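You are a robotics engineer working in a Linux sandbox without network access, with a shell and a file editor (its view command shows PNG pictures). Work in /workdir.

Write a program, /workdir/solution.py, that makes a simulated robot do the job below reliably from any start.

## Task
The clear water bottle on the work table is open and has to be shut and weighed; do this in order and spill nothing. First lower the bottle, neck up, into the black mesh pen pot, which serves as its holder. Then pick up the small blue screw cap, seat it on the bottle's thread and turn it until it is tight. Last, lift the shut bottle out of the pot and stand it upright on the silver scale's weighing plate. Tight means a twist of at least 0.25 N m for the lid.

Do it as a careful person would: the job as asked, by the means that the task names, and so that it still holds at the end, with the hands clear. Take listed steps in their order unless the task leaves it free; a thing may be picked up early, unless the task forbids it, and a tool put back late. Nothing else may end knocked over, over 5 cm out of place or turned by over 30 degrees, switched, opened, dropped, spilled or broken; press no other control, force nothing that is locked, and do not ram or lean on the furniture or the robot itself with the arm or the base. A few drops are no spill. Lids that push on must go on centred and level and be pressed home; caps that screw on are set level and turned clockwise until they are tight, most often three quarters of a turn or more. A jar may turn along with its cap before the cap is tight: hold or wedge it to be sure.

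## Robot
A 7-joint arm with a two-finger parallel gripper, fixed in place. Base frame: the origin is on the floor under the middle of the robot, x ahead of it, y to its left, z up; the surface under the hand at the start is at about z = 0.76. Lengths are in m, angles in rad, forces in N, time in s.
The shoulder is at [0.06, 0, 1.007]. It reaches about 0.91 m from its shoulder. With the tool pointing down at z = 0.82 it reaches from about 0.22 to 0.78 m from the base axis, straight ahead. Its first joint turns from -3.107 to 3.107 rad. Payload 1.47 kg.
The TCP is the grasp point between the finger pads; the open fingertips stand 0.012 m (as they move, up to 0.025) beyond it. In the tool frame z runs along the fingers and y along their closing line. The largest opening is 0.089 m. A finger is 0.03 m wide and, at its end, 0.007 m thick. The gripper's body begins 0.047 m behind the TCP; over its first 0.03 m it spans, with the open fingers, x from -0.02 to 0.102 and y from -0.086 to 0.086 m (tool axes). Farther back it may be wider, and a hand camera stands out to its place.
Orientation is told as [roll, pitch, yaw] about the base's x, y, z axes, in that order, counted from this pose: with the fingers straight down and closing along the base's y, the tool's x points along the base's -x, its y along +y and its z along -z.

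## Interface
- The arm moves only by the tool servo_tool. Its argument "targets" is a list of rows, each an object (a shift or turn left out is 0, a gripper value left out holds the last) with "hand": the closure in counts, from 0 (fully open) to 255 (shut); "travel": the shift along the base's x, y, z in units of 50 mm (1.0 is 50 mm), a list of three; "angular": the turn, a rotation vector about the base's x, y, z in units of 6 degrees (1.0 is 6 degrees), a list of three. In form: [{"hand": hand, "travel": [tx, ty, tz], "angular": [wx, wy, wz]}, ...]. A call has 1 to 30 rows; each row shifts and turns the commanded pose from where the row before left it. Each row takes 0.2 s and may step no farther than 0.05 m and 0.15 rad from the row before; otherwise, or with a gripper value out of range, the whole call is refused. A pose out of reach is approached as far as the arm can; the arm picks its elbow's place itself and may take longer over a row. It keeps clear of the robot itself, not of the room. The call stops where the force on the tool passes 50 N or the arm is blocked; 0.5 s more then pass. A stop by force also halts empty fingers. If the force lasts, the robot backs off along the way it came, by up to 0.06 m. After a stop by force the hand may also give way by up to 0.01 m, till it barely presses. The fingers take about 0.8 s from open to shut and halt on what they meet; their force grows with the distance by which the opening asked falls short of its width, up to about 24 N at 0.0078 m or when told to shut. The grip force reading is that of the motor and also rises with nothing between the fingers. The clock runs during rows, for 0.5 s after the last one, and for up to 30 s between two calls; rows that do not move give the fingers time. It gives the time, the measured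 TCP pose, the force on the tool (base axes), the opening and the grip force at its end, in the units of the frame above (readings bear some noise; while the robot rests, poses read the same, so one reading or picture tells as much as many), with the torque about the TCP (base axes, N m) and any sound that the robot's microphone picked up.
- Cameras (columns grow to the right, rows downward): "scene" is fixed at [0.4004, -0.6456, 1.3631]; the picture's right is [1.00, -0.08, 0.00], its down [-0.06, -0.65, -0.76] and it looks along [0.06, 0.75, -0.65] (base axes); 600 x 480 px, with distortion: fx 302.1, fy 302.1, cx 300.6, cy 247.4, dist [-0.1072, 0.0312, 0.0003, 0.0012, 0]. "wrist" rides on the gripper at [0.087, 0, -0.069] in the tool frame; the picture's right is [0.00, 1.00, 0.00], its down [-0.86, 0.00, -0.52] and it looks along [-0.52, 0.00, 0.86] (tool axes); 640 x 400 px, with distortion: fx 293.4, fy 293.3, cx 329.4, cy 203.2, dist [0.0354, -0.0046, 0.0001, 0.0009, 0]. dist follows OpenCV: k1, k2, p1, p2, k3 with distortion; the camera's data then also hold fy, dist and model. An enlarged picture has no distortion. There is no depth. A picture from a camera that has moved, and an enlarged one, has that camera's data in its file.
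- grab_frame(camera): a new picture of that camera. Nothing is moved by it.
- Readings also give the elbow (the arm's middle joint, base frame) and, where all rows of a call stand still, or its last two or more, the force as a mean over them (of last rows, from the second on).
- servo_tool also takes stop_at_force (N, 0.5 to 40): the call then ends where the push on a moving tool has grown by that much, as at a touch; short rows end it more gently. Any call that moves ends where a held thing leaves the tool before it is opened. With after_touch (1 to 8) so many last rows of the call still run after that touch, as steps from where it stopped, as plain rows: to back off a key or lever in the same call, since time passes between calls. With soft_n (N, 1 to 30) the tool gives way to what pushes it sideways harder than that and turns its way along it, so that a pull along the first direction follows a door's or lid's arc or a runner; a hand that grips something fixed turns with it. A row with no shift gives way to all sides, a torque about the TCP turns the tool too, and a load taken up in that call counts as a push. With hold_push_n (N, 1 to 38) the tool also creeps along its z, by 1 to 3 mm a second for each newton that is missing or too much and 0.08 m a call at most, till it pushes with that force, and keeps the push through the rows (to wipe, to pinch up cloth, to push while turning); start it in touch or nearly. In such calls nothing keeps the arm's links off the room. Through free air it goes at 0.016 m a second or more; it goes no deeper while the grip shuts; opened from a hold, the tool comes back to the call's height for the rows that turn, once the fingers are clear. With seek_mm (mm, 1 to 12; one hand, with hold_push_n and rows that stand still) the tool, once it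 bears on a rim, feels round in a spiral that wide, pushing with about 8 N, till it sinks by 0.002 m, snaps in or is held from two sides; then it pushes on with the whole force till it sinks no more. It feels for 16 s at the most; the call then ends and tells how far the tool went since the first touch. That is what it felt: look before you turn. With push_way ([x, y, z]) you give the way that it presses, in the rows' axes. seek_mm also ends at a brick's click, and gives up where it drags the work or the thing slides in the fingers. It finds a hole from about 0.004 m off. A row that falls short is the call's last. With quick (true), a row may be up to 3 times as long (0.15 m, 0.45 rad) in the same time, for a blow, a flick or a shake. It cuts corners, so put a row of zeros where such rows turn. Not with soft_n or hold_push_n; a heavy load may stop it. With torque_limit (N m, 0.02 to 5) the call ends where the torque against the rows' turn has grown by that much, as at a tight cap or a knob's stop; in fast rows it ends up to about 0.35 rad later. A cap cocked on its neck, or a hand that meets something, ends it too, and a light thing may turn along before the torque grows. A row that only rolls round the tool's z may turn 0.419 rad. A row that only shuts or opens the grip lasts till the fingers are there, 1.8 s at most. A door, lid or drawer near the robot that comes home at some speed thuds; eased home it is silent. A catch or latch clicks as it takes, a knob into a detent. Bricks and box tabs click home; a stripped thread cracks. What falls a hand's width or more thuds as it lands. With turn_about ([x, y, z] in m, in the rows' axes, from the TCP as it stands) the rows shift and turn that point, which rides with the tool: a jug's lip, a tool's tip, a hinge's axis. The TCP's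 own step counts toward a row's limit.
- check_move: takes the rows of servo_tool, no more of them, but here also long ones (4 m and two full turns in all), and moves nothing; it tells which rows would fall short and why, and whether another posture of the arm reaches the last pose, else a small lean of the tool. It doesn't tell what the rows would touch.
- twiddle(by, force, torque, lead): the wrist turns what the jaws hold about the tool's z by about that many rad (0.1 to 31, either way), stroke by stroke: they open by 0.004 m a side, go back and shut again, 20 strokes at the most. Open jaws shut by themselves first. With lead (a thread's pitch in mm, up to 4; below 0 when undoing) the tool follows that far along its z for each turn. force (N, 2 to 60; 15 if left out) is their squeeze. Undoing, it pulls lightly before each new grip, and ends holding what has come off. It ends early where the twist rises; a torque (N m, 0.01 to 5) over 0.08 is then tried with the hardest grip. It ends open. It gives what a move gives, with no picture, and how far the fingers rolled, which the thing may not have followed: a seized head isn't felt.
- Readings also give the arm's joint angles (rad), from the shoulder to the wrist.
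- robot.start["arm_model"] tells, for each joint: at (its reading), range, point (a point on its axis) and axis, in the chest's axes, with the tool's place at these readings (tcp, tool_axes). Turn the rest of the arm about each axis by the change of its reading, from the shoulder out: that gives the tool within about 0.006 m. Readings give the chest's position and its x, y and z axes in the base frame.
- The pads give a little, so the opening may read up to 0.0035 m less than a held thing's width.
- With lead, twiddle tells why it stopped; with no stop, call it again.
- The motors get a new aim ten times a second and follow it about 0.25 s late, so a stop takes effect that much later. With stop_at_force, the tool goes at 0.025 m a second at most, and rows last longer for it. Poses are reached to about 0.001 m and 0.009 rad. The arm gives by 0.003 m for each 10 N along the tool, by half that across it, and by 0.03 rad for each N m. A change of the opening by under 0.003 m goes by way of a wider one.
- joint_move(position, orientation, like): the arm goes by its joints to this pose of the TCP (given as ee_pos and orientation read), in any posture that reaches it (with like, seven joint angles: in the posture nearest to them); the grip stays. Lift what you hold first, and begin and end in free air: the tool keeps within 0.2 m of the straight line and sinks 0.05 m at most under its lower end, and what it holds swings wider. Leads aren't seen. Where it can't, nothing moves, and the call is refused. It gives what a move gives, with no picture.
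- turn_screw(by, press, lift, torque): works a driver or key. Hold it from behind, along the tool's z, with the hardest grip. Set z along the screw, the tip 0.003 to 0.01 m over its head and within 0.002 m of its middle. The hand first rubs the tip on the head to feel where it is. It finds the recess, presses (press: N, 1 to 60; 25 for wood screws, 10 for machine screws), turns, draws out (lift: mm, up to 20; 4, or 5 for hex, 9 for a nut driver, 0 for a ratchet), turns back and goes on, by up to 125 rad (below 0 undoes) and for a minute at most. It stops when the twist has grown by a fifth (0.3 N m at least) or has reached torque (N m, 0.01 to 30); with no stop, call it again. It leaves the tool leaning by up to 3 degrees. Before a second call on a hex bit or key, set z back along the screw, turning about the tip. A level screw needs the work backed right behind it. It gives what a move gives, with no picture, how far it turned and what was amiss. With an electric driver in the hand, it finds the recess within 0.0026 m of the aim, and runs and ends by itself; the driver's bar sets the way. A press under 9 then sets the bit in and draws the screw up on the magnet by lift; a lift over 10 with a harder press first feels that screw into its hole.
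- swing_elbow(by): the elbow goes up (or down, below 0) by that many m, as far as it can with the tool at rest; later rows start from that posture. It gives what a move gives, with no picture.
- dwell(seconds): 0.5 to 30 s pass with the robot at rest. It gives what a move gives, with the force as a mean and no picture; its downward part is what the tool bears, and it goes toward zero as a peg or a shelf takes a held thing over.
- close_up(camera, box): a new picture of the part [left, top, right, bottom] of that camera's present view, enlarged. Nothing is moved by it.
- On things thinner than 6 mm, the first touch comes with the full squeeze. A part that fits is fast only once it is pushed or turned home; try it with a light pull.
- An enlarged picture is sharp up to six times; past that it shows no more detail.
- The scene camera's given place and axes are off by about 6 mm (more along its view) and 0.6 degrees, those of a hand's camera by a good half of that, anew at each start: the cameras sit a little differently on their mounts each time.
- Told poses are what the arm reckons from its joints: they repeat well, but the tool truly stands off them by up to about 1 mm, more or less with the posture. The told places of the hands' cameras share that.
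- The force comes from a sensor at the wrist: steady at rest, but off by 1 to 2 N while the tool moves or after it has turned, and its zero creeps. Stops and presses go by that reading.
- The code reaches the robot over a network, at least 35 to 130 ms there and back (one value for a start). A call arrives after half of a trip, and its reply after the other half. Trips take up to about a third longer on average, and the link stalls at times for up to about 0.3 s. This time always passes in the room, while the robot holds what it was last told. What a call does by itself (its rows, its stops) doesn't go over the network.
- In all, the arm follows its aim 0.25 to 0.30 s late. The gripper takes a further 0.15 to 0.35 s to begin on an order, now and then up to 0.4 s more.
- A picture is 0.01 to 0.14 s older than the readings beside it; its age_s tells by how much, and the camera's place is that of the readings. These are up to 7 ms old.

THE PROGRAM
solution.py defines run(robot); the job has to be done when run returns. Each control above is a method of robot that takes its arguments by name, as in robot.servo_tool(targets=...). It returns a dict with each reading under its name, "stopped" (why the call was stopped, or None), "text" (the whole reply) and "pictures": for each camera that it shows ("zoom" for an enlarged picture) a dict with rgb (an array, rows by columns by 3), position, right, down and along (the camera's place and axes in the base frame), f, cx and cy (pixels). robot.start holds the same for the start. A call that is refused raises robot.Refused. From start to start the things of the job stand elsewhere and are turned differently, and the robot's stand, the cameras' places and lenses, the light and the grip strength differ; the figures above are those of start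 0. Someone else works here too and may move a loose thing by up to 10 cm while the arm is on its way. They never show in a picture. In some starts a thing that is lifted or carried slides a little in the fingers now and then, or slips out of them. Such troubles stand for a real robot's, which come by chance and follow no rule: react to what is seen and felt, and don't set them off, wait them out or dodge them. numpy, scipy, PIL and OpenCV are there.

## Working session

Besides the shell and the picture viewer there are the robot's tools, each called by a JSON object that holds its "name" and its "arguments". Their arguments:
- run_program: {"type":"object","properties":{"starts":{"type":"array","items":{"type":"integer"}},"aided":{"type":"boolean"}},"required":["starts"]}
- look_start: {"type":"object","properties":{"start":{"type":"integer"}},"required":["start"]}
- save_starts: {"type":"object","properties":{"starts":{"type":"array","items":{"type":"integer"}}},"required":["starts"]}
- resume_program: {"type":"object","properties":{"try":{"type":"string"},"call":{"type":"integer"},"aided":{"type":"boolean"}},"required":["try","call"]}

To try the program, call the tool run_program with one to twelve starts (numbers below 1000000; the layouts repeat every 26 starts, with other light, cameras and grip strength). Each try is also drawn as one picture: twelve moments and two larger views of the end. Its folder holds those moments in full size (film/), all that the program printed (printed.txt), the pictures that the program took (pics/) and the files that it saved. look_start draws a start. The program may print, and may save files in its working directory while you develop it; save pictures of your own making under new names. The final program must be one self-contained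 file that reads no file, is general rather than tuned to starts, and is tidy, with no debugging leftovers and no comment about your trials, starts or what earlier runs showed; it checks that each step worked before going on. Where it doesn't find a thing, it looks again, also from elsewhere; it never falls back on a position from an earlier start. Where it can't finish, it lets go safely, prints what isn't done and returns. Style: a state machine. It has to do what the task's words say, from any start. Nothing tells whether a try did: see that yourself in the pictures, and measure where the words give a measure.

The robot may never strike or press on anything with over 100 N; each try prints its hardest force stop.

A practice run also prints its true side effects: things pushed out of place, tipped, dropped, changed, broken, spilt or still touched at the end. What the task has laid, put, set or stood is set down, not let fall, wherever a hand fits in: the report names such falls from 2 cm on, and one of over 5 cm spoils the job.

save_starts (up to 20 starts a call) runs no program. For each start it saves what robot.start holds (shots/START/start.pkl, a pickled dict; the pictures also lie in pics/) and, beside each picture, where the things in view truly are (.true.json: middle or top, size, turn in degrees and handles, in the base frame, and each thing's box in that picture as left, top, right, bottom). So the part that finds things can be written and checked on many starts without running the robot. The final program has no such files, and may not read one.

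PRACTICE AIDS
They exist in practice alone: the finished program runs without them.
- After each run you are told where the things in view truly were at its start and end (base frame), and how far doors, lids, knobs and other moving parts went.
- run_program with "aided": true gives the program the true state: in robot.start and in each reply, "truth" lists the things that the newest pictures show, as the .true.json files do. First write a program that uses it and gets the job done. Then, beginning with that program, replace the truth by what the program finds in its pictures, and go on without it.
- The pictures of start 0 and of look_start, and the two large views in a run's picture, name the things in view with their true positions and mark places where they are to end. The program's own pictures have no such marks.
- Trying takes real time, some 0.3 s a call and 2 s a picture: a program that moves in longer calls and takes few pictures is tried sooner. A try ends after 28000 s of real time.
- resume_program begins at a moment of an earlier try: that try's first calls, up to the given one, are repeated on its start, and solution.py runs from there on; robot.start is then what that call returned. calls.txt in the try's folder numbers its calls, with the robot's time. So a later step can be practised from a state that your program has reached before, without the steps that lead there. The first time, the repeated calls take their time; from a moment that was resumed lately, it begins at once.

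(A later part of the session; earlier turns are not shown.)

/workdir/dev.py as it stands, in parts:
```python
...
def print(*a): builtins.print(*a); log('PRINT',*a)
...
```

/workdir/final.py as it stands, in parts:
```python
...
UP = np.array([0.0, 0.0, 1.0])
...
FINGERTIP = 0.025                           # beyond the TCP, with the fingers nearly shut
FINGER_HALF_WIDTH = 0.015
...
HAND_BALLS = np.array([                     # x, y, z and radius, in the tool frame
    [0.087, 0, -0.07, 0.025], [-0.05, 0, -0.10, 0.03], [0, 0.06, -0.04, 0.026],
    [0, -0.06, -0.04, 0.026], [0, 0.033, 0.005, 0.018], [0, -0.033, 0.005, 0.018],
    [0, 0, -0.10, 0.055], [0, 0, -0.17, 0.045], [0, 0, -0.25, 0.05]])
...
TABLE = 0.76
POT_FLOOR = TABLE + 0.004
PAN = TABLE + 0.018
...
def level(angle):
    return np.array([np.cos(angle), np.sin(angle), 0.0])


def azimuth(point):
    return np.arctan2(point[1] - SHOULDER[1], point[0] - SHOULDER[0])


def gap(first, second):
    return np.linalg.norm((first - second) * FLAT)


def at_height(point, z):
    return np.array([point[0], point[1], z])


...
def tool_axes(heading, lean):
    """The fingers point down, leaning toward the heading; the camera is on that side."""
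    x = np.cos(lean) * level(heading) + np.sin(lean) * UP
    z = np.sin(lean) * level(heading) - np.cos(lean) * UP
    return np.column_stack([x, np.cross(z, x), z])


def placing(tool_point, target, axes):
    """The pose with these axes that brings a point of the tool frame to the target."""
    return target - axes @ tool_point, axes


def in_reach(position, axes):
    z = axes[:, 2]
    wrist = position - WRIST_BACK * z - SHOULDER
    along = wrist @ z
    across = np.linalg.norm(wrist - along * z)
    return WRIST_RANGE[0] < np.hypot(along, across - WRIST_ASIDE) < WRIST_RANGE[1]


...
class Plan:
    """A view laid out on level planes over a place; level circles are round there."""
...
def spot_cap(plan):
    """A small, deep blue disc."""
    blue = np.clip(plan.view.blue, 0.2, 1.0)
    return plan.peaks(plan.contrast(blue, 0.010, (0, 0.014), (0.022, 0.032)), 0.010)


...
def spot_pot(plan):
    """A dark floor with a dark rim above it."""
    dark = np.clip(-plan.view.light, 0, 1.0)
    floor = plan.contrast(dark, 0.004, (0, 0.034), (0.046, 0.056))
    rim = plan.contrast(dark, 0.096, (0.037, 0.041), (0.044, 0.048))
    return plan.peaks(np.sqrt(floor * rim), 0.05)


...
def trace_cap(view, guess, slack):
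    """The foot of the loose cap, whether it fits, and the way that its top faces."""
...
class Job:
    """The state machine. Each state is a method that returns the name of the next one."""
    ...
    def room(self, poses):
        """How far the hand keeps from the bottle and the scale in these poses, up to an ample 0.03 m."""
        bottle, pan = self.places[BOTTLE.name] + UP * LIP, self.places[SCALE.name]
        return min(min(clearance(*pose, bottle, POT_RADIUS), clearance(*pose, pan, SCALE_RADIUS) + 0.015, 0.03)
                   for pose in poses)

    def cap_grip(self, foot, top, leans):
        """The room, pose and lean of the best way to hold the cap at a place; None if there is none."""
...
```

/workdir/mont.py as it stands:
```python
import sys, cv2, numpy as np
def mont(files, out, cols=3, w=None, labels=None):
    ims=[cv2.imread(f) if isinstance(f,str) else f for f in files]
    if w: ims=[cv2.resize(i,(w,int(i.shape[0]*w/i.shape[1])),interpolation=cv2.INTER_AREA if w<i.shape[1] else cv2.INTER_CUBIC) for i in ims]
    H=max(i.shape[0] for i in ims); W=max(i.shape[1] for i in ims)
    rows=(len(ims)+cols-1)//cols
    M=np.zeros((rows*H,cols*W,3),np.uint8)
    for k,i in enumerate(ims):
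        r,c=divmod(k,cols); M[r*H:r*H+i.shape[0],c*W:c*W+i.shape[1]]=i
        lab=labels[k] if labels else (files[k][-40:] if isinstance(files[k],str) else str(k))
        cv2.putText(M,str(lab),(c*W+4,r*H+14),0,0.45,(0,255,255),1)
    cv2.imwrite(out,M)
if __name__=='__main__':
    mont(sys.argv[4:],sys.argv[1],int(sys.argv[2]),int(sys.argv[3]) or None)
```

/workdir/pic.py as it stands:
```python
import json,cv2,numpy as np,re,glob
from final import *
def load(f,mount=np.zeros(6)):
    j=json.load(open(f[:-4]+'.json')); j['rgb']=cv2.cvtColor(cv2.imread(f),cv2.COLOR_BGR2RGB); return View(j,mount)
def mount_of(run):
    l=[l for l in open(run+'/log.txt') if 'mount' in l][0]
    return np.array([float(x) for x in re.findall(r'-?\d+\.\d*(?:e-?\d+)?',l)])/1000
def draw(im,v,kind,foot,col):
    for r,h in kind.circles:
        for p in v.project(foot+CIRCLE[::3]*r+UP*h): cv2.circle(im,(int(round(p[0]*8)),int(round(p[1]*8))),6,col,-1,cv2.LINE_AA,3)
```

{"name": "run_program", "arguments": {"starts": [3002,3003,3004,3005,3006,3007,3008,3009,3010,3011,3012,3013]}}

```text
start 3002: the program ran to its end; ended at 186 s after 134 calls; force stops 0; side effects: none; picture: runs/049_start3002/film.png
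truly, at the start (base frame, m): water bottle middle [0.472, -0.037, 0.866], turned 69.0 degrees; pen pot middle [0.505, -0.288, 0.809], turned -82.0 degrees; kitchen scale pan top [0.327, -0.38, 0.778], turned -90.0 degrees; kraft box right lip tab middle [0.572, 0.092, 0.821], turned to 90.0 degrees (shut 90.0, open 0.0); kraft box lid lip middle [0.556, 0.18, 0.824], turned to 79.0 degrees (shut 90.0, open 0.0); kraft box right lid flap middle [0.618, 0.087, 0.827], turned to 77.0 degrees (shut 90.0, open 0.0); kraft box lid middle [0.618, 0.18, 0.843], turned to 90.6 degrees (shut 90.0, open 0.0); kraft box front wall middle [0.562, 0.18, 0.801], turned to 90.5 degrees (shut 90.0, open 0.0); kraft box right side wall middle [0.619, 0.094, 0.801], turned to 90.0 degrees (shut 90.0, open 0.0)
truly, at the end (base frame, m): water bottle middle [0.327, -0.38, 0.884], turned 6.0 degrees; pen pot middle [0.506, -0.289, 0.809], turned -84.0 degrees; lid middle [0.327, -0.38, 0.988], turned 144.0 degrees; kitchen scale middle [0.309, -0.38, 0.769], turned -90.0 degrees; kitchen scale tare button middle [0.223, -0.435, 0.779], slid to -0.0 (shut 0.0, open 0.002)
truly, parts that move: kraft box right lip tab turns from 90 (shut) to 0 (open) degrees: 90 at the start, 90 to 90 on the way, 90 at the end; kraft box lid lip turns from 90 (shut) to 0 (open) degrees: 79 at the start, 79 to 79 on the way, 79 at the end; kraft box right lid flap turns from 90 (shut) to 0 (open) degrees: 77 at the start, 77 to 77 on the way, 77 at the end; kraft box lid turns from 90 (shut) to 0 (open) degrees: 90.6 at the start, 90.6 to 90.6 on the way, 90.6 at the end; kraft box front wall turns from 90 (shut) to 0 (open) degrees: 90.5 at the start, 90.5 to 90.5 on the way, 90.5 at the end;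 kraft box right side wall turns from 90 (shut) to 0 (open) degrees: 90 at the start, 90 to 90 on the way, 90 at the end; kraft box left lid flap turns from 90 (shut) to 0 (open) degrees: 77 at the start, 77 to 77 on the way, 77 at the end; kraft box left lip tab turns from 90 (shut) to 0 (open) degrees: 90 at the start, 90 to 90 on the way, 90 at the end
Done: the bottle is shut tight and stands on the scale.

start 3003: the program ran to its end; ended at 196 s after 147 calls; force stops 0; side effects: none; picture: runs/049_start3003/film.png
truly, at the start (base frame, m): water bottle middle [0.178, 0.815, 0.866], turned -21.0 degrees; pen pot middle [0.265, 0.599, 0.809], turned -20.0 degrees; kitchen scale pan top [0.545, 0.568, 0.778], turned 0.0 degrees; lid middle [0.265, 0.48, 0.766], turned 0.0 degrees
truly, at the end (base frame, m): water bottle middle [0.546, 0.571, 0.884], turned -67.0 degrees; pen pot middle [0.265, 0.6, 0.809], turned -22.0 degrees; kitchen scale pan top [0.545, 0.568, 0.778], turned 0.0 degrees; lid middle [0.546, 0.571, 0.988], turned 165.0 degrees; kitchen scale middle [0.545, 0.55, 0.769], turned 0.0 degrees; kitchen scale tare button middle [0.6, 0.464, 0.779], slid to -0.0 (shut 0.0, open 0.002); top blank left front flap middle [0.688, 0.606, 0.783], turned to -0.0 degrees (shut 90.0, open 0.0); second blank left front flap middle [0.688, 0.606, 0.782], turned to -0.0 degrees (shut 90.0, open 0.0); third blank left front flap middle [0.687, 0.607, 0.781], turned to -0.0 degrees (shut 90.0, open 0.0); fourth blank left front flap middle [0.687, 0.606, 0.781], turned to -0.0 degrees (shut 90.0, open 0.0); fifth blank left front flap middle [0.686, 0.607, 0.78], turned to -0.0 degrees (shut 90.0, open 0.0); sixth blank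 left front flap middle [0.686, 0.606, 0.779], turned to -0.0 degrees (shut 90.0, open 0.0); seventh blank left front flap middle [0.685, 0.608, 0.778], turned to -0.0 degrees (shut 90.0, open 0.0); eleventh blank left front flap middle [0.68, 0.607, 0.775], turned to -0.0 degrees (shut 90.0, open 0.0); eighth blank left front flap middle [0.685, 0.608, 0.777], turned to -0.0 degrees (shut 90.0, open 0.0); twelfth blank left front flap middle [0.68, 0.607, 0.774], turned to -0.0 degrees (shut 90.0, open 0.0)
truly, parts that move: kraft box right lid flap turns from 90 (shut) to 0 (open) degrees: 77 at the start, 77 to 77 on the way, 77 at the end; kraft box lid lip turns from 90 (shut) to 0 (open) degrees: 79 at the start, 79 to 79 on the way, 79 at the end; kraft box lid turns from 90 (shut) to 0 (open) degrees: 90.6 at the start, 90.6 to 90.6 on the way, 90.6 at the end; kraft box front wall turns from 90 (shut) to 0 (open) degrees: 90.5 at the start, 90.5 to 90.5 on the way, 90.5 at the end; kraft box right lip tab turns from 90 (shut) to 0 (open) degrees: 90 at the start, 90 to 90 on the way, 90 at the end; kraft box right side wall turns from 90 (shut) to 0 (open) degrees: 90 at the start, 90 to 90 on the way, 90 at the end; kraft box left lip tab turns from 90 (shut) to 0 (open) degrees: 90 at the start, 90 to 90 on the way, 90 at the end; kraft box left lid flap turns from 90 (shut) to 0 (open) degrees: 77 at the start, 77 to 77 on the way, 77 at the end
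Done: the bottle is shut tight and stands on the scale.

start 3004: the program ran to its end; ended at 248 s after 244 calls; force stops 0; side effects: none; picture: runs/049_start3004/film.png
truly, at the start (base frame, m): water bottle middle [-0.007, 0.563, 0.866], turned -97.0 degrees; pen pot middle [0.267, 0.619, 0.809], turned 120.0 degrees; kitchen scale pan top [0.43, 0.386, 0.778], turned 0.0 degrees; lid middle [0.15, 0.298, 0.766], turned 0.0 degrees; kraft box right lip tab middle [-0.043, 0.631, 0.821], turned to 90.0 degrees (shut 90.0, open 0.0); kraft box right lid flap middle [-0.038, 0.677, 0.827], turned to 77.0 degrees (shut 90.0, open 0.0); kraft box lid lip middle [-0.13, 0.615, 0.824], turned to 79.0 degrees (shut 90.0, open 0.0); kraft box right side wall middle [-0.044, 0.678, 0.801], turned to 90.0 degrees (shut 90.0, open 0.0); kraft box front wall middle [-0.13, 0.621, 0.801], turned to 90.5 degrees (shut 90.0, open 0.0); kraft box lid middle [-0.13, 0.677, 0.843], turned to 90.6 degrees (shut 90.0, open 0.0)
truly, at the end (base frame, m): water bottle middle [0.267, 0.616, 0.87], turned -123.0 degrees; pen pot middle [0.267, 0.619, 0.809], turned 120.0 degrees; kitchen scale pan top [0.43, 0.386, 0.778], turned 0.0 degrees
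truly, parts that move: kraft box right lip tab turns from 90 (shut) to 0 (open) degrees: 90 at the start, 90 to 90 on the way, 90 at the end; kraft box right lid flap turns from 90 (shut) to 0 (open) degrees: 77 at the start, 77 to 77 on the way, 77 at the end; kraft box lid lip turns from 90 (shut) to 0 (open) degrees: 79 at the start, 79 to 79 on the way, 79 at the end; kraft box right side wall turns from 90 (shut) to 0 (open) degrees: 90 at the start, 90 to 90 on the way, 90 at the end; kraft box front wall turns from 90 (shut) to 0 (open) degrees: 90.5 at the start, 90.5 to 90.5 on the way, 90.5 at the end; kraft box lid turns from 90 (shut) to 0 (open) degrees: 90.6 at the start, 90.6 to 90.6 on the way, 90.6 at the end; kraft box left lid flap turns from 90 (shut) to 0 (open) degrees: 77 at the start, 77 to 77 on the way, 77 at the end; kraft box right front flap turns from 90 (shut) to 0 (open) degrees: 90 at the start, 90 to 90 on the way, 90 at the end
seat_cap: stopped in row 10: the held thing left the tool; the commanded pose is now the measured one
move_cap: the hand cannot get at the cap
move_cap: the hand cannot get at the cap
move_cap: the hand cannot get at the cap
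move_cap: the hand cannot get at the cap
move_cap: the hand cannot get at the cap
move_cap: the hand cannot get at the cap
move_cap: the hand cannot get at the cap
move_cap: the hand cannot get at the cap
move_cap: the hand cannot get at the cap
move_cap: the hand cannot get at the cap
move_cap: the hand cannot get at the cap
move_cap: the hand cannot get at the cap
move_cap: the hand cannot get at the cap
Not done: the cap is not on its thread; the cap is not run down; the cap is not tight; the bottle is not on the scale.

start 3005: the program ran to its end; ended at 190 s after 141 calls; force stops 0; side effects: none; picture: runs/049_start3005/film.png
truly, at the start (base frame, m): water bottle middle [0.103, 0.734, 0.866], turned -75.0 degrees; pen pot middle [0.208, 0.523, 0.809], turned -13.0 degrees; kitchen scale pan top [0.495, 0.518, 0.778], turned 0.0 degrees
truly, at the end (base frame, m): water bottle middle [0.493, 0.52, 0.884], turned -122.0 degrees; pen pot middle [0.208, 0.524, 0.809], turned -15.0 degrees; lid middle [0.493, 0.52, 0.988], turned 64.0 degrees; kitchen scale middle [0.495, 0.5, 0.769], turned 0.0 degrees; kitchen scale tare button middle [0.55, 0.414, 0.779], slid to -0.0 (shut 0.0, open 0.002); top blank left front flap middle [0.638, 0.556, 0.783], turned to -0.0 degrees (shut 90.0, open 0.0); second blank left front flap middle [0.638, 0.556, 0.782], turned to -0.0 degrees (shut 90.0, open 0.0); third blank left front flap middle [0.637, 0.557, 0.781], turned to -0.0 degrees (shut 90.0, open 0.0); fourth blank left front flap middle [0.637, 0.556, 0.781], turned to -0.0 degrees (shut 90.0, open 0.0); fifth blank left front flap middle [0.636, 0.557, 0.78], turned to -0.0 degrees (shut 90.0, open 0.0); sixth blank left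 front flap middle [0.636, 0.556, 0.779], turned to -0.0 degrees (shut 90.0, open 0.0); seventh blank left front flap middle [0.635, 0.558, 0.778], turned to -0.0 degrees (shut 90.0, open 0.0); eleventh blank left front flap middle [0.63, 0.557, 0.775], turned to -0.0 degrees (shut 90.0, open 0.0); eighth blank left front flap middle [0.635, 0.558, 0.777], turned to -0.0 degrees (shut 90.0, open 0.0); twelfth blank left front flap middle [0.63, 0.557, 0.774], turned to -0.0 degrees (shut 90.0, open 0.0); ninth blank left front flap middle [0.634, 0.557, 0.777], turned to -0.0 degrees (shut 90.0, open 0.0)
truly, parts that move: kraft box right lip tab turns from 90 (shut) to 0 (open) degrees: 90 at the start, 90 to 90 on the way, 90 at the end; kraft box right lid flap turns from 90 (shut) to 0 (open) degrees: 77 at the start, 77 to 77 on the way, 77 at the end; kraft box lid lip turns from 90 (shut) to 0 (open) degrees: 79 at the start, 79 to 79 on the way, 79 at the end; kraft box lid turns from 90 (shut) to 0 (open) degrees: 90.6 at the start, 90.6 to 90.6 on the way, 90.6 at the end; kraft box right side wall turns from 90 (shut) to 0 (open) degrees: 90 at the start, 90 to 90 on the way, 90 at the end; kraft box front wall turns from 90 (shut) to 0 (open) degrees: 90.5 at the start, 90.5 to 90.5 on the way, 90.5 at the end; kraft box left lip tab turns from 90 (shut) to 0 (open) degrees: 90 at the start, 90 to 90 on the way, 90 at the end; kraft box left lid flap turns from 90 (shut) to 0 (open) degrees: 77 at the start, 77 to 77 on the way, 77 at the end
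Done: the bottle is shut tight and stands on the scale.

start 3006: the program ran to its end; ended at 187 s after 135 calls; force stops 0; side effects: none; picture: runs/049_start3006/film.png
truly, at the start (base frame, m): water bottle middle [-0.009, 0.643, 0.866], turned -14.0 degrees; pen pot middle [0.258, 0.581, 0.809], turned -168.0 degrees; kitchen scale pan top [0.38, 0.427, 0.778], turned 0.0 degrees; lid middle [0.1, 0.339, 0.766], turned 0.0 degrees
truly, at the end (base frame, m): water bottle middle [0.382, 0.427, 0.884], turned -71.0 degrees; pen pot middle [0.258, 0.581, 0.809], turned -170.0 degrees; kitchen scale pan top [0.38, 0.427, 0.778], turned 0.0 degrees; lid middle [0.382, 0.427, 0.988], turned 122.0 degrees; kitchen scale middle [0.38, 0.409, 0.769], turned 0.0 degrees; kitchen scale tare button middle [0.435, 0.323, 0.779], slid to -0.0 (shut 0.0, open 0.002); top blank left front flap middle [0.638, 0.556, 0.783], turned to -0.0 degrees (shut 90.0, open 0.0); eleventh blank left front flap middle [0.63, 0.557, 0.775], turned to -0.0 degrees (shut 90.0, open 0.0); nineteenth blank left front flap middle [0.623, 0.557, 0.769], turned to -0.0 degrees (shut 90.0, open 0.0); twenty-ninth blank left front flap middle [0.617, 0.548, 0.761], turned to 0.0 degrees (shut 90.0, open 0.0); twenty-sixth blank left front flap middle [0.616, 0.556, 0.763], turned to 0.0 degrees (shut 90.0, open 0.0); fifteenth blank left front flap middle [0.628, 0.558, 0.772], turned to -0.0 degrees (shut 90.0, open 0.0); twenty-second blank left front flap middle [0.62, 0.558, 0.767], turned to -0.0 degrees (shut 90.0, open 0.0)
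truly, parts that move: kraft box right lip tab turns from 90 (shut) to 0 (open) degrees: 90 at the start, 90 to 90 on the way, 90 at the end; kraft box right lid flap turns from 90 (shut) to 0 (open) degrees: 77 at the start, 77 to 77 on the way, 77 at the end; kraft box right side wall turns from 90 (shut) to 0 (open) degrees: 90 at the start, 90 to 90 on the way, 90 at the end; kraft box lid turns from 90 (shut) to 0 (open) degrees: 90.6 at the start, 90.6 to 90.6 on the way, 90.6 at the end; kraft box lid lip turns from 90 (shut) to 0 (open) degrees: 79 at the start, 79 to 79 on the way, 79 at the end; kraft box front wall turns from 90 (shut) to 0 (open) degrees: 90.5 at the start, 90.5 to 90.5 on the way, 90.5 at the end; kraft box left lid flap turns from 90 (shut) to 0 (open) degrees: 77 at the start, 77 to 77 on the way, 77 at the end; kitchen scale tare button slides from 0 (shut) to 2 (open) mm: -0 at the start, -0 to -0 on the way, -0 at the end
Done: the bottle is shut tight and stands on the scale.

start 3007: the program ran to its end; ended at 208 s after 156 calls; force stops 0; side effects: none; picture: runs/049_start3007/film.png
truly, at the start (base frame, m): water bottle middle [0.566, -0.078, 0.866], turned -40.0 degrees; pen pot middle [0.522, -0.196, 0.809], turned -19.0 degrees; kitchen scale pan top [0.344, -0.38, 0.778], turned -90.0 degrees; kraft box right lip tab middle [0.589, 0.092, 0.821], turned to 90.0 degrees (shut 90.0, open 0.0)
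truly, at the end (base frame, m): water bottle middle [0.343, -0.38, 0.884], turned -112.0 degrees; pen pot middle [0.523, -0.197, 0.809], turned -21.0 degrees; kitchen scale pan top [0.344, -0.38, 0.778], turned -90.0 degrees; lid middle [0.343, -0.38, 0.988], turned 31.0 degrees; kitchen scale middle [0.326, -0.38, 0.769], turned -90.0 degrees; kitchen scale tare button middle [0.24, -0.435, 0.779], slid to -0.0 (shut 0.0, open 0.002); top blank left front flap middle [0.505, -0.638, 0.783], turned to -0.0 degrees (shut 90.0, open 0.0); second blank left front flap middle [0.506, -0.638, 0.782], turned to -0.0 degrees (shut 90.0, open 0.0); third blank left front flap middle [0.507, -0.637, 0.781], turned to -0.0 degrees (shut 90.0, open 0.0); eleventh blank left front flap middle [0.507, -0.63, 0.775], turned to -0.0 degrees (shut 90.0, open 0.0); twenty-ninth blank left front flap middle [0.497, -0.617, 0.761], turned to 0.0 degrees (shut 90.0, open 0.0); nineteenth blank left front flap middle [0.507, -0.623, 0.769], turned to -0.0 degrees (shut 90.0, open 0.0); seventh blank left front flap middle [0.507, -0.635, 0.778], turned to -0.0 degrees (shut 90.0, open 0.0); twenty-sixth blank left front flap middle [0.506, -0.616, 0.763], turned to 0.0 degrees (shut 90.0, open 0.0); fifteenth blank left front flap middle [0.508, -0.628, 0.772], turned to -0.0 degrees (shut 90.0, open 0.0); twenty-second blank left front flap middle [0.508, -0.62, 0.767], turned to -0.0 degrees (shut 90.0, open 0.0)
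truly, parts that move: kraft box right lip tab turns from 90 (shut) to 0 (open) degrees: 90 at the start, 90 to 90 on the way, 90 at the end; kraft box right lid flap turns from 90 (shut) to 0 (open) degrees: 77 at the start, 77 to 77 on the way, 77 at the end; kraft box right side wall turns from 90 (shut) to 0 (open) degrees: 90 at the start, 90 to 90 on the way, 90 at the end; kraft box lid turns from 90 (shut) to 0 (open) degrees: 90.6 at the start, 90.6 to 90.6 on the way, 90.6 at the end; kraft box lid lip turns from 90 (shut) to 0 (open) degrees: 79 at the start, 79 to 79 on the way, 79 at the end; kraft box front wall turns from 90 (shut) to 0 (open) degrees: 90.5 at the start, 90.5 to 90.5 on the way, 90.5 at the end; kraft box left lid flap turns from 90 (shut) to 0 (open) degrees: 77 at the start, 77 to 77 on the way, 77 at the end; kraft box right front flap turns from 90 (shut) to 0 (open) degrees: 90 at the start, 90 to 90 on the way, 90 at the end
take_bottle: stopped in row 7: the held thing left the tool; the commanded pose is now the measured one
Done: the bottle is shut tight and stands on the scale.

start 3008: the program ran to its end; ended at 179 s after 133 calls; force stops 0; side effects: none; picture: runs/049_start3008/film.png
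truly, at the start (base frame, m): water bottle middle [0.633, -0.044, 0.866], turned 81.0 degrees; pen pot middle [0.49, -0.163, 0.809], turned 129.0 degrees; kitchen scale pan top [0.41, -0.38, 0.778], turned -90.0 degrees; lid middle [0.322, -0.1, 0.766], turned -90.0 degrees; kraft box right lip tab middle [0.655, 0.092, 0.821], turned to 90.0 degrees (shut 90.0, open 0.0); kraft box lid lip middle [0.639, 0.18, 0.824], turned to 79.0 degrees (shut 90.0, open 0.0); kraft box right lid flap middle [0.701, 0.087, 0.827], turned to 77.0 degrees (shut 90.0, open 0.0); kraft box front wall middle [0.645, 0.18, 0.801], turned to 90.5 degrees (shut 90.0, open 0.0)
truly, at the end (base frame, m): water bottle middle [0.411, -0.379, 0.884], turned 26.0 degrees; pen pot middle [0.493, -0.163, 0.809], turned 125.0 degrees; kitchen scale pan top [0.41, -0.38, 0.778], turned -90.0 degrees; lid middle [0.411, -0.379, 0.988], turned 54.0 degrees; kitchen scale middle [0.392, -0.38, 0.769], turned -90.0 degrees; kitchen scale tare button middle [0.306, -0.435, 0.779], slid to -0.0 (shut 0.0, open 0.002); top blank left front flap middle [0.505, -0.638, 0.783], turned to -0.0 degrees (shut 90.0, open 0.0); second blank left front flap middle [0.506, -0.638, 0.782], turned to -0.0 degrees (shut 90.0, open 0.0); third blank left front flap middle [0.507, -0.637, 0.781], turned to -0.0 degrees (shut 90.0, open 0.0); fourth blank left front flap middle [0.506, -0.637, 0.781], turned to -0.0 degrees (shut 90.0, open 0.0); eleventh blank left front flap middle [0.507, -0.63, 0.775], turned to -0.0 degrees (shut 90.0, open 0.0); fifth blank left front flap middle [0.506, -0.637, 0.78], turned to -0.0 degrees (shut 90.0, open 0.0); sixth blank left front flap middle [0.506, -0.636, 0.779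], turned to -0.0 degrees (shut 90.0, open 0.0); twelfth blank left front flap middle [0.507, -0.63, 0.774], turned to -0.0 degrees (shut 90.0, open 0.0); nineteenth blank left front flap middle [0.507, -0.623, 0.769], turned to -0.0 degrees (shut 90.0, open 0.0); seventh blank left front flap middle [0.507, -0.635, 0.778], turned to -0.0 degrees (shut 90.0, open 0.0)
truly, parts that move: kraft box right lip tab turns from 90 (shut) to 0 (open) degrees: 90 at the start, 90 to 90 on the way, 90 at the end; kraft box lid lip turns from 90 (shut) to 0 (open) degrees: 79 at the start, 79 to 79 on the way, 79 at the end; kraft box right lid flap turns from 90 (shut) to 0 (open) degrees: 77 at the start, 77 to 77 on the way, 77 at the end; kraft box front wall turns from 90 (shut) to 0 (open) degrees: 90.5 at the start, 90.5 to 90.5 on the way, 90.5 at the end; kraft box right side wall turns from 90 (shut) to 0 (open) degrees: 90 at the start, 90 to 90 on the way, 90 at the end; kraft box lid turns from 90 (shut) to 0 (open) degrees: 90.6 at the start, 90.6 to 90.6 on the way, 90.6 at the end; kraft box left lid flap turns from 90 (shut) to 0 (open) degrees: 77 at the start, 77 to 77 on the way, 77 at the end; kraft box right front flap turns from 90 (shut) to 0 (open) degrees: 90 at the start, 90 to 90 on the way, 90 at the end
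Done: the bottle is shut tight and stands on the scale.

start 3009: the program ran to its end; ended at 266 s after 201 calls; force stops 0; side effects: none; picture: runs/049_start3009/film.png
truly, at the start (base frame, m): water bottle middle [0.378, 0.458, 0.866], turned -122.0 degrees; pen pot middle [0.536, 0.399, 0.809], turned 162.0 degrees; kitchen scale pan top [0.611, 0.074, 0.778], turned -45.0 degrees; lid middle [0.351, 0.209, 0.766], turned -45.0 degrees
truly, at the end (base frame, m): water bottle middle [0.612, 0.073, 0.884], turned -174.0 degrees; pen pot middle [0.536, 0.4, 0.809], turned 160.0 degrees; kitchen scale pan top [0.611, 0.074, 0.778], turned -45.0 degrees; lid middle [0.612, 0.073, 0.988], turned 143.0 degrees; kitchen scale middle [0.598, 0.061, 0.769], turned -45.0 degrees; kitchen scale tare button middle [0.576, -0.039, 0.779], slid to -0.0 (shut 0.0, open 0.002); top blank left front flap middle [0.879, -0.023, 0.783], turned to -0.0 degrees (shut 90.0, open 0.0); eleventh blank left front flap middle [0.875, -0.016, 0.775], turned to -0.0 degrees (shut 90.0, open 0.0); nineteenth blank left front flap middle [0.869, -0.011, 0.769], turned to -0.0 degrees (shut 90.0, open 0.0); twenty-ninth blank left front flap middle [0.859, -0.013, 0.761], turned to 0.0 degrees (shut 90.0, open 0.0); twenty-sixth blank left front flap middle [0.864, -0.007, 0.763], turned to 0.0 degrees (shut 90.0, open 0.0); twenty-second blank left front flap middle [0.869, -0.008, 0.767], turned to -0.0 degrees (shut 90.0, open 0.0)
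truly, parts that move: kraft box right lip tab turns from 90 (shut) to 0 (open) degrees: 90 at the start, 90 to 90 on the way, 90 at the end; kraft box lid lip turns from 90 (shut) to 0 (open) degrees: 79 at the start, 79 to 79 on the way, 79 at the end; kraft box right lid flap turns from 90 (shut) to 0 (open) degrees: 77 at the start, 77 to 77 on the way, 77 at the end; kraft box lid turns from 90 (shut) to 0 (open) degrees: 90.6 at the start, 90.6 to 90.6 on the way, 90.6 at the end; kraft box front wall turns from 90 (shut) to 0 (open) degrees: 90.5 at the start, 90.5 to 90.5 on the way, 90.5 at the end; kraft box right side wall turns from 90 (shut) to 0 (open) degrees: 90 at the start, 90 to 90 on the way, 90 at the end; kraft box left lid flap turns from 90 (shut) to 0 (open) degrees: 77 at the start, 77 to 77 on the way, 77 at the end; kraft box right front flap turns from 90 (shut) to 0 (open) degrees: 90 at the start, 90 to 90 on the way, 90 at the end
take_bottle: the bottle did not come up with the hand
seat_cap: stopped in row 12: the held thing left the tool; the commanded pose is now the measured one
tighten: stopped in row 2: the held thing left the tool; the commanded pose is now the measured one
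Done: the bottle is shut tight and stands on the scale.

start 3010: the program ran to its end; ended at 219 s after 157 calls; force stops 0; side effects: none; picture: runs/049_start3010/film.png
truly, at the start (base frame, m): water bottle middle [0.047, 0.555, 0.866], turned 78.0 degrees; pen pot middle [0.205, 0.744, 0.809], turned 152.0 degrees; kitchen scale pan top [0.537, 0.518, 0.778], turned 0.0 degrees; lid middle [0.257, 0.43, 0.766], turned 0.0 degrees
truly, at the end (base frame, m): water bottle middle [0.538, 0.517, 0.884], turned 27.0 degrees; pen pot middle [0.205, 0.744, 0.809], turned 150.0 degrees; lid middle [0.538, 0.517, 0.988], turned 112.0 degrees; kitchen scale middle [0.537, 0.5, 0.769], turned 0.0 degrees; kitchen scale tare button middle [0.592, 0.414, 0.779], slid to -0.0 (shut 0.0, open 0.002); top blank left front flap middle [0.688, 0.556, 0.783], turned to -0.0 degrees (shut 90.0, open 0.0); second blank left front flap middle [0.688, 0.556, 0.782], turned to -0.0 degrees (shut 90.0, open 0.0); third blank left front flap middle [0.687, 0.557, 0.781], turned to -0.0 degrees (shut 90.0, open 0.0); seventh blank left front flap middle [0.685, 0.558, 0.778], turned to -0.0 degrees (shut 90.0, open 0.0); eleventh blank left front flap middle [0.68, 0.557, 0.775], turned to -0.0 degrees (shut 90.0, open 0.0); twelfth blank left front flap middle [0.68, 0.557, 0.774], turned to -0.0 degrees (shut 90.0, open 0.0); fourteenth blank left front flap middle [0.679, 0.557, 0.773], turned to -0.0 degrees (shut 90.0, open 0.0); fifteenth blank left front flap middle [0.678, 0.558, 0.772], turned to -0.0 degrees (shut 90.0, open 0.0); nineteenth blank left front flap middle [0.673, 0.557, 0.769], turned to -0.0 degrees (shut 90.0, open 0.0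); sixteenth blank left front flap middle [0.677, 0.557, 0.771], turned to -0.0 degrees (shut 90.0, open 0.0); twentieth blank left front flap middle [0.672, 0.557, 0.768], turned to -0.0 degrees (shut 90.0, open 0.0)
truly, parts that move: kraft box lid lip turns from 90 (shut) to 0 (open) degrees: 79 at the start, 79 to 79 on the way, 79 at the end; kraft box front wall turns from 90 (shut) to 0 (open) degrees: 90.5 at the start, 90.5 to 90.5 on the way, 90.5 at the end; kraft box lid turns from 90 (shut) to 0 (open) degrees: 90.6 at the start, 90.6 to 90.6 on the way, 90.6 at the end; kraft box right lid flap turns from 90 (shut) to 0 (open) degrees: 77 at the start, 77 to 77 on the way, 77 at the end; kraft box right side wall turns from 90 (shut) to 0 (open) degrees: 90 at the start, 90 to 90 on the way, 90 at the end; kraft box left lid flap turns from 90 (shut) to 0 (open) degrees: 77 at the start, 77 to 77 on the way, 77 at the end; kraft box right lip tab turns from 90 (shut) to 0 (open) degrees: 90 at the start, 90 to 90 on the way, 90 at the end; kraft box right front flap turns from 90 (shut) to 0 (open) degrees: 90 at the start, 90 to 90 on the way, 90 at the end
Done: the bottle is shut tight and stands on the scale.

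start 3011: the program ran to its end; ended at 194 s after 135 calls; force stops 0; side effects: none; picture: runs/049_start3011/film.png
truly, at the start (base frame, m): water bottle middle [0.018, 0.618, 0.866], turned 145.0 degrees; pen pot middle [0.159, 0.603, 0.809], turned -29.0 degrees; kitchen scale pan top [0.38, 0.429, 0.778], turned 0.0 degrees; kitchen scale tare button middle [0.435, 0.325, 0.779], slid to -0.0 (shut 0.0, open 0.002); kitchen scale middle [0.38, 0.411, 0.769], turned 0.0 degrees
truly, at the end (base frame, m): water bottle middle [0.379, 0.429, 0.884], turned 90.0 degrees; pen pot middle [0.158, 0.604, 0.809], turned -31.0 degrees; kitchen scale pan top [0.38, 0.429, 0.778], turned 0.0 degrees; lid middle [0.379, 0.429, 0.988], turned 127.0 degrees; kitchen scale middle [0.38, 0.411, 0.769], turned 0.0 degrees; kitchen scale tare button middle [0.435, 0.325, 0.779], slid to -0.0 (shut 0.0, open 0.002); top blank left front flap middle [0.638, 0.556, 0.783], turned to -0.0 degrees (shut 90.0, open 0.0); eleventh blank left front flap middle [0.63, 0.557, 0.775], turned to -0.0 degrees (shut 90.0, open 0.0); nineteenth blank left front flap middle [0.623, 0.557, 0.769], turned to -0.0 degrees (shut 90.0, open 0.0); twenty-ninth blank left front flap middle [0.617, 0.548, 0.761], turned to 0.0 degrees (shut 90.0, open 0.0); twenty-sixth blank left front flap middle [0.616, 0.556, 0.763], turned to 0.0 degrees (shut 90.0, open 0.0); fifteenth blank left front flap middle [0.628, 0.558, 0.772], turned to -0.0 degrees (shut 90.0, open 0.0); twenty-second blank left front flap middle [0.62, 0.558, 0.767], turned to -0.0 degrees (shut 90.0, open 0.0)
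truly, parts that move: kitchen scale tare button slides from 0 (shut) to 2 (open) mm: -0 at the start, -0 to -0 on the way, -0 at the end; kraft box right lip tab turns from 90 (shut) to 0 (open) degrees: 90 at the start, 90 to 90 on the way, 90 at the end; kraft box right lid flap turns from 90 (shut) to 0 (open) degrees: 77 at the start, 77 to 77 on the way, 77 at the end; kraft box right side wall turns from 90 (shut) to 0 (open) degrees: 90 at the start, 90 to 90 on the way, 90 at the end; kraft box lid turns from 90 (shut) to 0 (open) degrees: 90.6 at the start, 90.6 to 90.6 on the way, 90.6 at the end; kraft box lid lip turns from 90 (shut) to 0 (open) degrees: 79 at the start, 79 to 79 on the way, 79 at the end; kraft box front wall turns from 90 (shut) to 0 (open) degrees: 90.5 at the start, 90.5 to 90.5 on the way, 90.5 at the end; kraft box left lid flap turns from 90 (shut) to 0 (open) degrees: 77 at the start, 77 to 77 on the way, 77 at the end
Done: the bottle is shut tight and stands on the scale.

start 3012: the program ran to its end; ended at 186 s after 134 calls; force stops 0; side effects: none; picture: runs/049_start3012/film.png
truly, at the start (base frame, m): water bottle middle [0.589, 0.051, 0.866], turned 59.0 degrees; pen pot middle [0.641, -0.119, 0.809], turned 32.0 degrees; kitchen scale pan top [0.404, -0.38, 0.778], turned -90.0 degrees; lid middle [0.316, -0.1, 0.766], turned -90.0 degrees; kraft box lid lip middle [0.633, 0.18, 0.824], turned to 79.0 degrees (shut 90.0, open 0.0); kraft box right lid flap middle [0.695, 0.087, 0.827], turned to 77.0 degrees (shut 90.0, open 0.0); kraft box front wall middle [0.639, 0.18, 0.801], turned to 90.5 degrees (shut 90.0, open 0.0); kraft box lid middle [0.695, 0.18, 0.843], turned to 90.6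 degrees (shut 90.0, open 0.0); kraft box right side wall middle [0.696, 0.094, 0.801], turned to 90.0 degrees (shut 90.0, open 0.0)
truly, at the end (base frame, m): water bottle middle [0.402, -0.381, 0.884], turned -3.0 degrees; pen pot middle [0.642, -0.12, 0.809], turned 30.0 degrees; kitchen scale pan top [0.404, -0.38, 0.778], turned -90.0 degrees; lid middle [0.402, -0.381, 0.988], turned 43.0 degrees; kitchen scale middle [0.386, -0.38, 0.769], turned -90.0 degrees; kitchen scale tare button middle [0.3, -0.435, 0.779], slid to -0.0 (shut 0.0, open 0.002); top blank left front flap middle [0.555, -0.638, 0.783], turned to -0.0 degrees (shut 90.0, open 0.0); second blank left front flap middle [0.556, -0.638, 0.782], turned to -0.0 degrees (shut 90.0, open 0.0); third blank left front flap middle [0.557, -0.637, 0.781], turned to -0.0 degrees (shut 90.0, open 0.0); fifth blank left front flap middle [0.556, -0.637, 0.78], turned to -0.0 degrees (shut 90.0, open 0.0); eleventh blank left front flap middle [0.557, -0.63, 0.775], turned to -0.0 degrees (shut 90.0, open 0.0); twenty-ninth blank left front flap middle [0.547, -0.617, 0.761], turned to 0.0 degrees (shut 90.0, open 0.0); twelfth blank left front flap middle [0.557, -0.63, 0.774], turned to -0.0 degrees (shut 90.0, open 0.0); nineteenth blank left front flap middle [0.557, -0.623, 0.769], turned to -0.0 degrees (shut 90.0, open 0.0); seventh blank left front flap middle [0.557, -0.635, 0.778], turned to -0.0 degrees (shut 90.0, open 0.0); twenty-sixth blank left front flap middle [0.556, -0.616, 0.763], turned to 0.0 degrees (shut 90.0, open 0.0)
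truly, parts that move: kraft box lid lip turns from 90 (shut) to 0 (open) degrees: 79 at the start, 79 to 79 on the way, 79 at the end; kraft box right lid flap turns from 90 (shut) to 0 (open) degrees: 77 at the start, 77 to 77 on the way, 77 at the end; kraft box front wall turns from 90 (shut) to 0 (open) degrees: 90.5 at the start, 90.5 to 90.5 on the way, 90.5 at the end; kraft box lid turns from 90 (shut) to 0 (open) degrees: 90.6 at the start, 90.6 to 90.6 on the way, 90.6 at the end; kraft box right side wall turns from 90 (shut) to 0 (open) degrees: 90 at the start, 90 to 90 on the way, 90 at the end; kraft box right back flap turns from 90 (shut) to 0 (open) degrees: 94 at the start, 94 to 94 on the way, 94 at the end; kraft box back wall turns from 90 (shut) to 0 (open) degrees: 90.1 at the start, 90.1 to 90.1 on the way, 90.1 at the end; kraft box left lid flap turns from 90 (shut) to 0 (open) degrees: 77 at the start, 77 to 77 on the way, 77 at the end
Done: the bottle is shut tight and stands on the scale.

start 3013: the program ran to its end; ended at 175 s after 134 calls; force stops 0; side effects: none; picture: runs/049_start3013/film.png
truly, at the start (base frame, m): water bottle middle [0.58, -0.017, 0.866], turned -86.0 degrees; pen pot middle [0.576, -0.122, 0.809], turned -10.0 degrees; kitchen scale pan top [0.468, -0.44, 0.778], turned -90.0 degrees; lid middle [0.38, -0.16, 0.766], turned -90.0 degrees
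truly, at the end (base frame, m): water bottle middle [0.468, -0.439, 0.884], turned -140.0 degrees; pen pot middle [0.576, -0.123, 0.809], turned -12.0 degrees; lid middle [0.468, -0.439, 0.988], turned 49.0 degrees; kitchen scale middle [0.45, -0.44, 0.769], turned -90.0 degrees; kitchen scale tare button middle [0.364, -0.495, 0.779], slid to -0.0 (shut 0.0, open 0.002); top blank left front flap middle [0.505, -0.638, 0.783], turned to -0.0 degrees (shut 90.0, open 0.0); third blank left front flap middle [0.507, -0.637, 0.781], turned to -0.0 degrees (shut 90.0, open 0.0); sixth blank left front flap middle [0.506, -0.636, 0.779], turned to -0.0 degrees (shut 90.0, open 0.0); seventh blank left front flap middle [0.507, -0.635, 0.778], turned to -0.0 degrees (shut 90.0, open 0.0); eleventh blank left front flap middle [0.507, -0.63, 0.775], turned to -0.0 degrees (shut 90.0, open 0.0); thirteenth blank left front flap middle [0.507, -0.63, 0.774], turned to -0.0 degrees (shut 90.0, open 0.0); fifteenth blank left front flap middle [0.508, -0.628, 0.772], turned to -0.0 degrees (shut 90.0, open 0.0); nineteenth blank left front flap middle [0.507, -0.623, 0.769], turned to -0.0 degrees (shut 90.0, open 0.0); twenty-second blank left front flap middle [0.508, -0.62, 0.767], turned to -0.0 degrees (shut 90.0, open 0.0); twenty-sixth blank left front flap middle [0.506, -0.616, 0.763], turned to 0.0 degrees (shut 90.0, open 0.0); twenty-ninth blank left front flap middle [0.497, -0.617, 0.761], turned to 0.0 degrees (shut 90.0, open 0.0)
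truly, parts that move: kraft box right lip tab turns from 90 (shut) to 0 (open) degrees: 90 at the start, 90 to 90 on the way, 90 at the end; kraft box lid lip turns from 90 (shut) to 0 (open) degrees: 79 at the start, 79 to 79 on the way, 79 at the end; kraft box right lid flap turns from 90 (shut) to 0 (open) degrees: 77 at the start, 77 to 77 on the way, 77 at the end; kraft box lid turns from 90 (shut) to 0 (open) degrees: 90.6 at the start, 90.6 to 90.6 on the way, 90.6 at the end; kraft box front wall turns from 90 (shut) to 0 (open) degrees: 90.5 at the start, 90.5 to 90.5 on the way, 90.5 at the end; kraft box right side wall turns from 90 (shut) to 0 (open) degrees: 90 at the start, 90 to 90 on the way, 90 at the end; kraft box left lid flap turns from 90 (shut) to 0 (open) degrees: 77 at the start, 77 to 77 on the way, 77 at the end; kraft box left lip tab turns from 90 (shut) to 0 (open) degrees: 90 at the start, 90 to 90 on the way, 90 at the end
Done: the bottle is shut tight and stands on the scale.
```

```bash
cd /workdir && p=runs/049_start3004/pics; ls $p | grep -v json | tr '\n' ' ' | cut -c1-900; sed -n 56,85p runs/049_start3004/calls.txt | tr '\n' ';'; z=($(ls $p/*.png | tail -8)); python mont.py v/a4.png 3 426 ${z[@]:0:8} runs/049_start3004/film/$(ls runs/049_start3004/film | grep png | tail -3 | head -1)
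```

```text
000_scene.png 000_wrist.png 002_wrist.png 005_wrist.png 007_wrist.png 008_zoom.png 011_wrist.png 012_zoom.png 014_wrist.png 015_zoom.png 018_wrist.png 019_zoom.png 021_wrist.png 022_zoom.png 025_wrist.png 026_zoom.png 028_wrist.png 029_zoom.png 040_wrist.png 041_zoom.png 052_wrist.png 053_zoom.png 054_wrist.png 056_wrist.png 057_zoom.png 061_wrist.png 062_zoom.png 068_wrist.png 069_zoom.png 082_wrist.png 084_wrist.png 085_zoom.png 087_wrist.png 090_wrist.png 092_wrist.png 093_zoom.png 097_wrist.png 099_wrist.png 100_zoom.png 102_wrist.png 105_wrist.png 107_wrist.png 108_zoom.png 112_wrist.png 114_wrist.png 115_zoom.png 117_wrist.png 119_wrist.png 122_wrist.png 123_zoom.png 126_wrist.png 129_wrist.png 130_zoom.png 132_wrist.png 134_wrist.png 137_wrist.png 138_zoom.png 141_wrist.png 143_wrist.png 144_zoom.png 146_wrist.png 149_wrist.png 151_wrist.png 152_zoom.png 155_wrist.png 157_wrist.pn
56 69.8 s servo_tool;57 69.9 s grab_frame;58 70.1 s close_up;59 71.6 s servo_tool;60 73.9 s servo_tool;61 76.9 s servo_tool;62 79.5 s servo_tool;63 81.0 s servo_tool;64 82.4 s servo_tool;65 84.1 s servo_tool;66 85.2 s servo_tool;67 87.6 s servo_tool;68 87.7 s grab_frame;69 88.8 s servo_tool;70 88.9 s grab_frame;71 89.1 s close_up;72 91.3 s joint_move;73 91.5 s grab_frame;74 93.4 s servo_tool;75 93.5 s grab_frame;76 96.8 s servo_tool;77 96.9 s grab_frame;78 97.1 s close_up;79 98.4 s servo_tool;80 99.4 s servo_tool;81 99.6 s grab_frame;82 100.7 s servo_tool;83 100.8 s grab_frame;84 101.0 s close_up;85 103.2 s joint_move;
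```

View /workdir/v/a4.png

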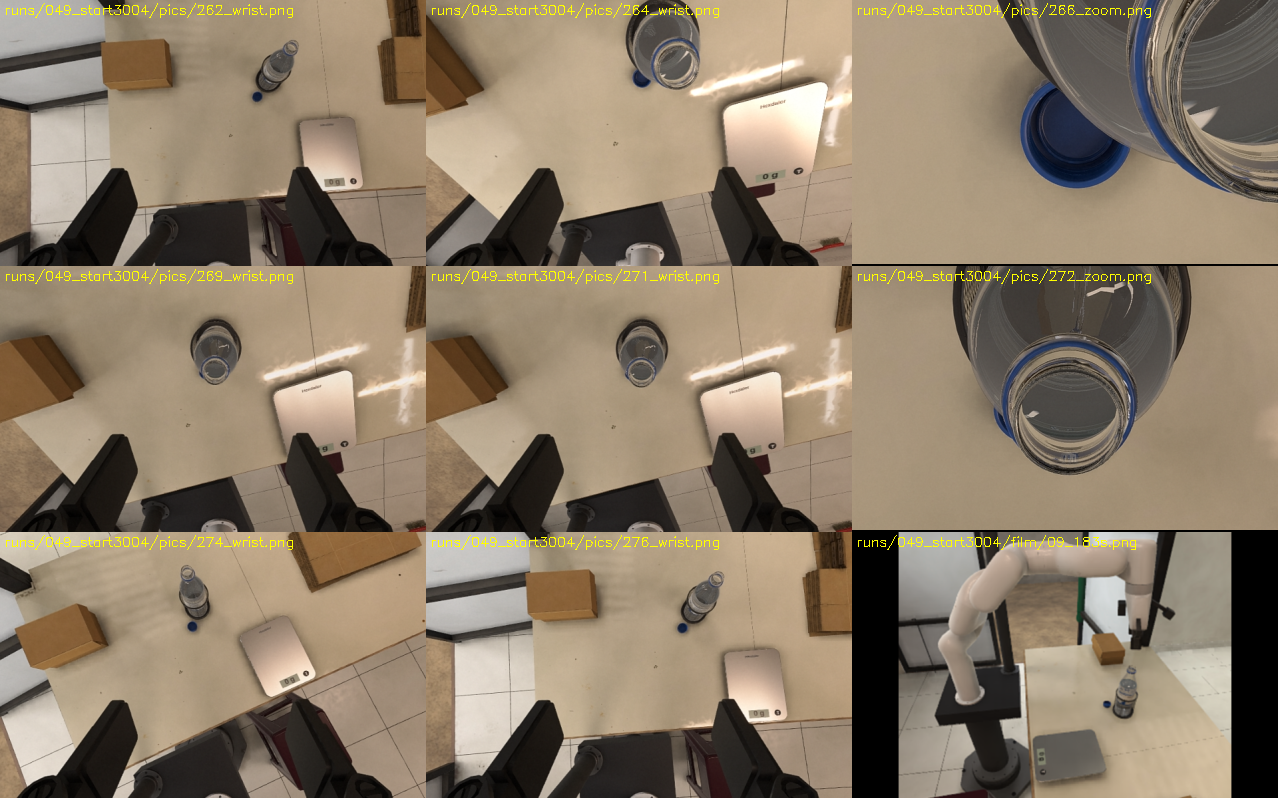

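```bash
cd /workdir && cat > t_cramped.py <<'E'
from pic import *
import final,types
v=load('runs/049_start3004/pics/276_wrist.png')
cap=spot_cap(Plan(v,np.array([0.25,0.55,TABLE]),0.2))[0][1]; print('cap',cap, 'pot',spot_pot(Plan(v,np.array([0.25,0.55,TABLE]),0.2))[0][1])
z=load('runs/049_start3004/pics/093_zoom.png'); print(trace_cap(z,cap,0.0007))
cap=at_height(trace_cap(z,cap,0.0007)[0],TABLE)
j=Job.__new__(Job); j.places={'bottle':np.array([0.267,0.616,POT_FLOOR]),'scale':np.array([0.43,0.386,PAN])}
print('gap',gap(cap,j.places['bottle']))
for lean in np.radians([30,40,45,50,55,60]):
    x = -FINGER_HALF_WIDTH * np.sin(lean); h = 0.002 + (x + FINGER_HALF_WIDTH) * np.sin(lean); row=[]
    for sw in np.radians(np.arange(-60,61,15)):
        p,a=placing(np.array([x,0,FINGERTIP]),cap+h*UP,tool_axes(azimuth(cap)+sw,lean))
        low=(p+HAND_BALLS[:,:3]@a.T)[:,2]-HAND_BALLS[:,3]-TABLE
        row.append(f"{1000*j.room([(p,a)]):4.0f}{'' if all(in_reach(p+UP*r,a) for r in (0,.06,.12,.25)) else '!'}")
    print(round(np.degrees(lean)),*row,'lowest',np.round(1000*low))
print(j.cap_grip(cap,UP,np.radians(np.arange(0,46,5))))
E
python t_cramped.py
```

```text
cap [0.22  0.574 0.76 ] pot [0.242 0.596 0.76 ]
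(array([0.22015678, 0.57193976, 0.76024159]), True, array([-0., -0., -1.]))
gap 0.06430857319934964
30  -28  -34  -36  -33  -27  -19  -17  -25  -42 lowest [110.  63.  40.  40.   9.   9.  63. 133. 198.]
40  -13  -14  -15  -14  -12  -10  -16  -23  -34 lowest [115.  45.  35.  35.   9.   9.  52. 116. 172.]
45   -3   -3   -4   -3   -3   -6  -15  -22  -30 lowest [116.  36.  33.  33.   9.   9.  46. 105. 157.]
50    5    8    8    7    4   -5  -14  -21  -27 lowest [116.  26.  29.  29.   8.   8.  39.  94. 140.]
55    7   15   19   14    5   -3  -12  -21  -27 lowest [115.  15.  26.  26.   8.   8.  31.  81. 122.]
60    8   16   23   15    7   -2  -11  -20  -26 lowest [113.   4.  21.  21.   7.   7.  22.  67. 102.]
None
```

```bash
cd /workdir && cat > t_cover.py <<'E'
from final import *
j=Job.__new__(Job)
for pot,sc in (((0.267,0.616),(0.43,0.386)),((0.49,-0.163),(0.41,-0.38)),((0.732,-0.139),(0.468,-0.49))):
    b=np.array([*pot,POT_FLOOR]); j.places={'bottle':b,'scale':np.array([*sc,PAN])}
    print(pot,'columns: direction from the pot, 0 = toward the robot; entries: lean of the best grip')
    print('     ',*[f'{a:4d}' for a in range(-180,180,20)])
    for d in (0.057,0.065,0.08,0.1,0.13,0.16):
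        row=[]
        for a in np.radians(range(-180,180,20)):
            g=j.cap_grip(at_height(b,TABLE)-d*level(azimuth(b)+a),UP,np.radians(np.arange(0,56,5)))
            row.append('   -' if g is None else f'{np.degrees(g[2]):4.0f}')
        print(f'{d:5.3f}',*row)
E
python t_cover.py
```

```text
(0.267, 0.616) columns: direction from the pot, 0 = toward the robot; entries: lean of the best grip
      -180 -160 -140 -120 -100  -80  -60  -40  -20    0   20   40   60   80  100  120  140  160
0.057    -    -    -    -    -   55   55   55   55   55   55   55   55   55    -    -    -    -
0.065    -    -    -    -   50   55   55   55   55   55   55   50   50   50   50    -    -    -
0.080    -    -    -   45   50   55   55   55   55   55   50   50   50   50   50   45    -    -
0.100    -    -   55   30   15    0    5    0   10    0   10    0    5    0   15   30   55    -
0.130    -   35   25   35   20    0    0    0    0    0    0    0    0    0   20   35   25   35
0.160   55   40   30   25   15    0    0    0    0    0    0    0    0    0   15   25   30   40
(0.49, -0.163) columns: direction from the pot, 0 = toward the robot; entries: lean of the best grip
      -180 -160 -140 -120 -100  -80  -60  -40  -20    0   20   40   60   80  100  120  140  160
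0.057    -    -   55   55   55   55   55   55   55   55   55   55   55   55   55   55   55    -
0.065    -    -   50   55   55   55   55   55   55   55   55   55   50   50   50   50   50    -
0.080    -   45   50   55   55   55   55   55   55   50   50   50   30   40   45   45   50   45
0.100    0    0    0   10    5    0    0    5    5    0    5    5    0    0    5   10    0    0
0.130    0    0    0    0    0    0    0    0    0    0    0    0    0    0    0    0    0    0
0.160    0    0    0    0    0    0    0    0    0    0    0    0    0    0    0    0    0    0
(0.732, -0.139) columns: direction from the pot, 0 = toward the robot; entries: lean of the best grip
      -180 -160 -140 -120 -100  -80  -60  -40  -20    0   20   40   60   80  100  120  140  160
0.057    -    -    -    -   55   55   55   55   55   55   55   55   55   55   55    -    -    -
0.065    -    -    -    -   50   55   55   55   55   55   55   55   55   55   50    -    -    -
0.080    -    -    -    -   40   55   55   55   55   55   55   55   55   55   40    -    -    -
0.100    -    -   55   45   40   10    5    0    5    0    5    0    5   10   40   45   55    -
0.130    -    -   45   25   25   10    0    0    0    0    0    0    0   10   25   25   45    -
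0.160    -   50   40   30   20   10    0    0    0    0    0    0    0   10   20   30   40   50
```

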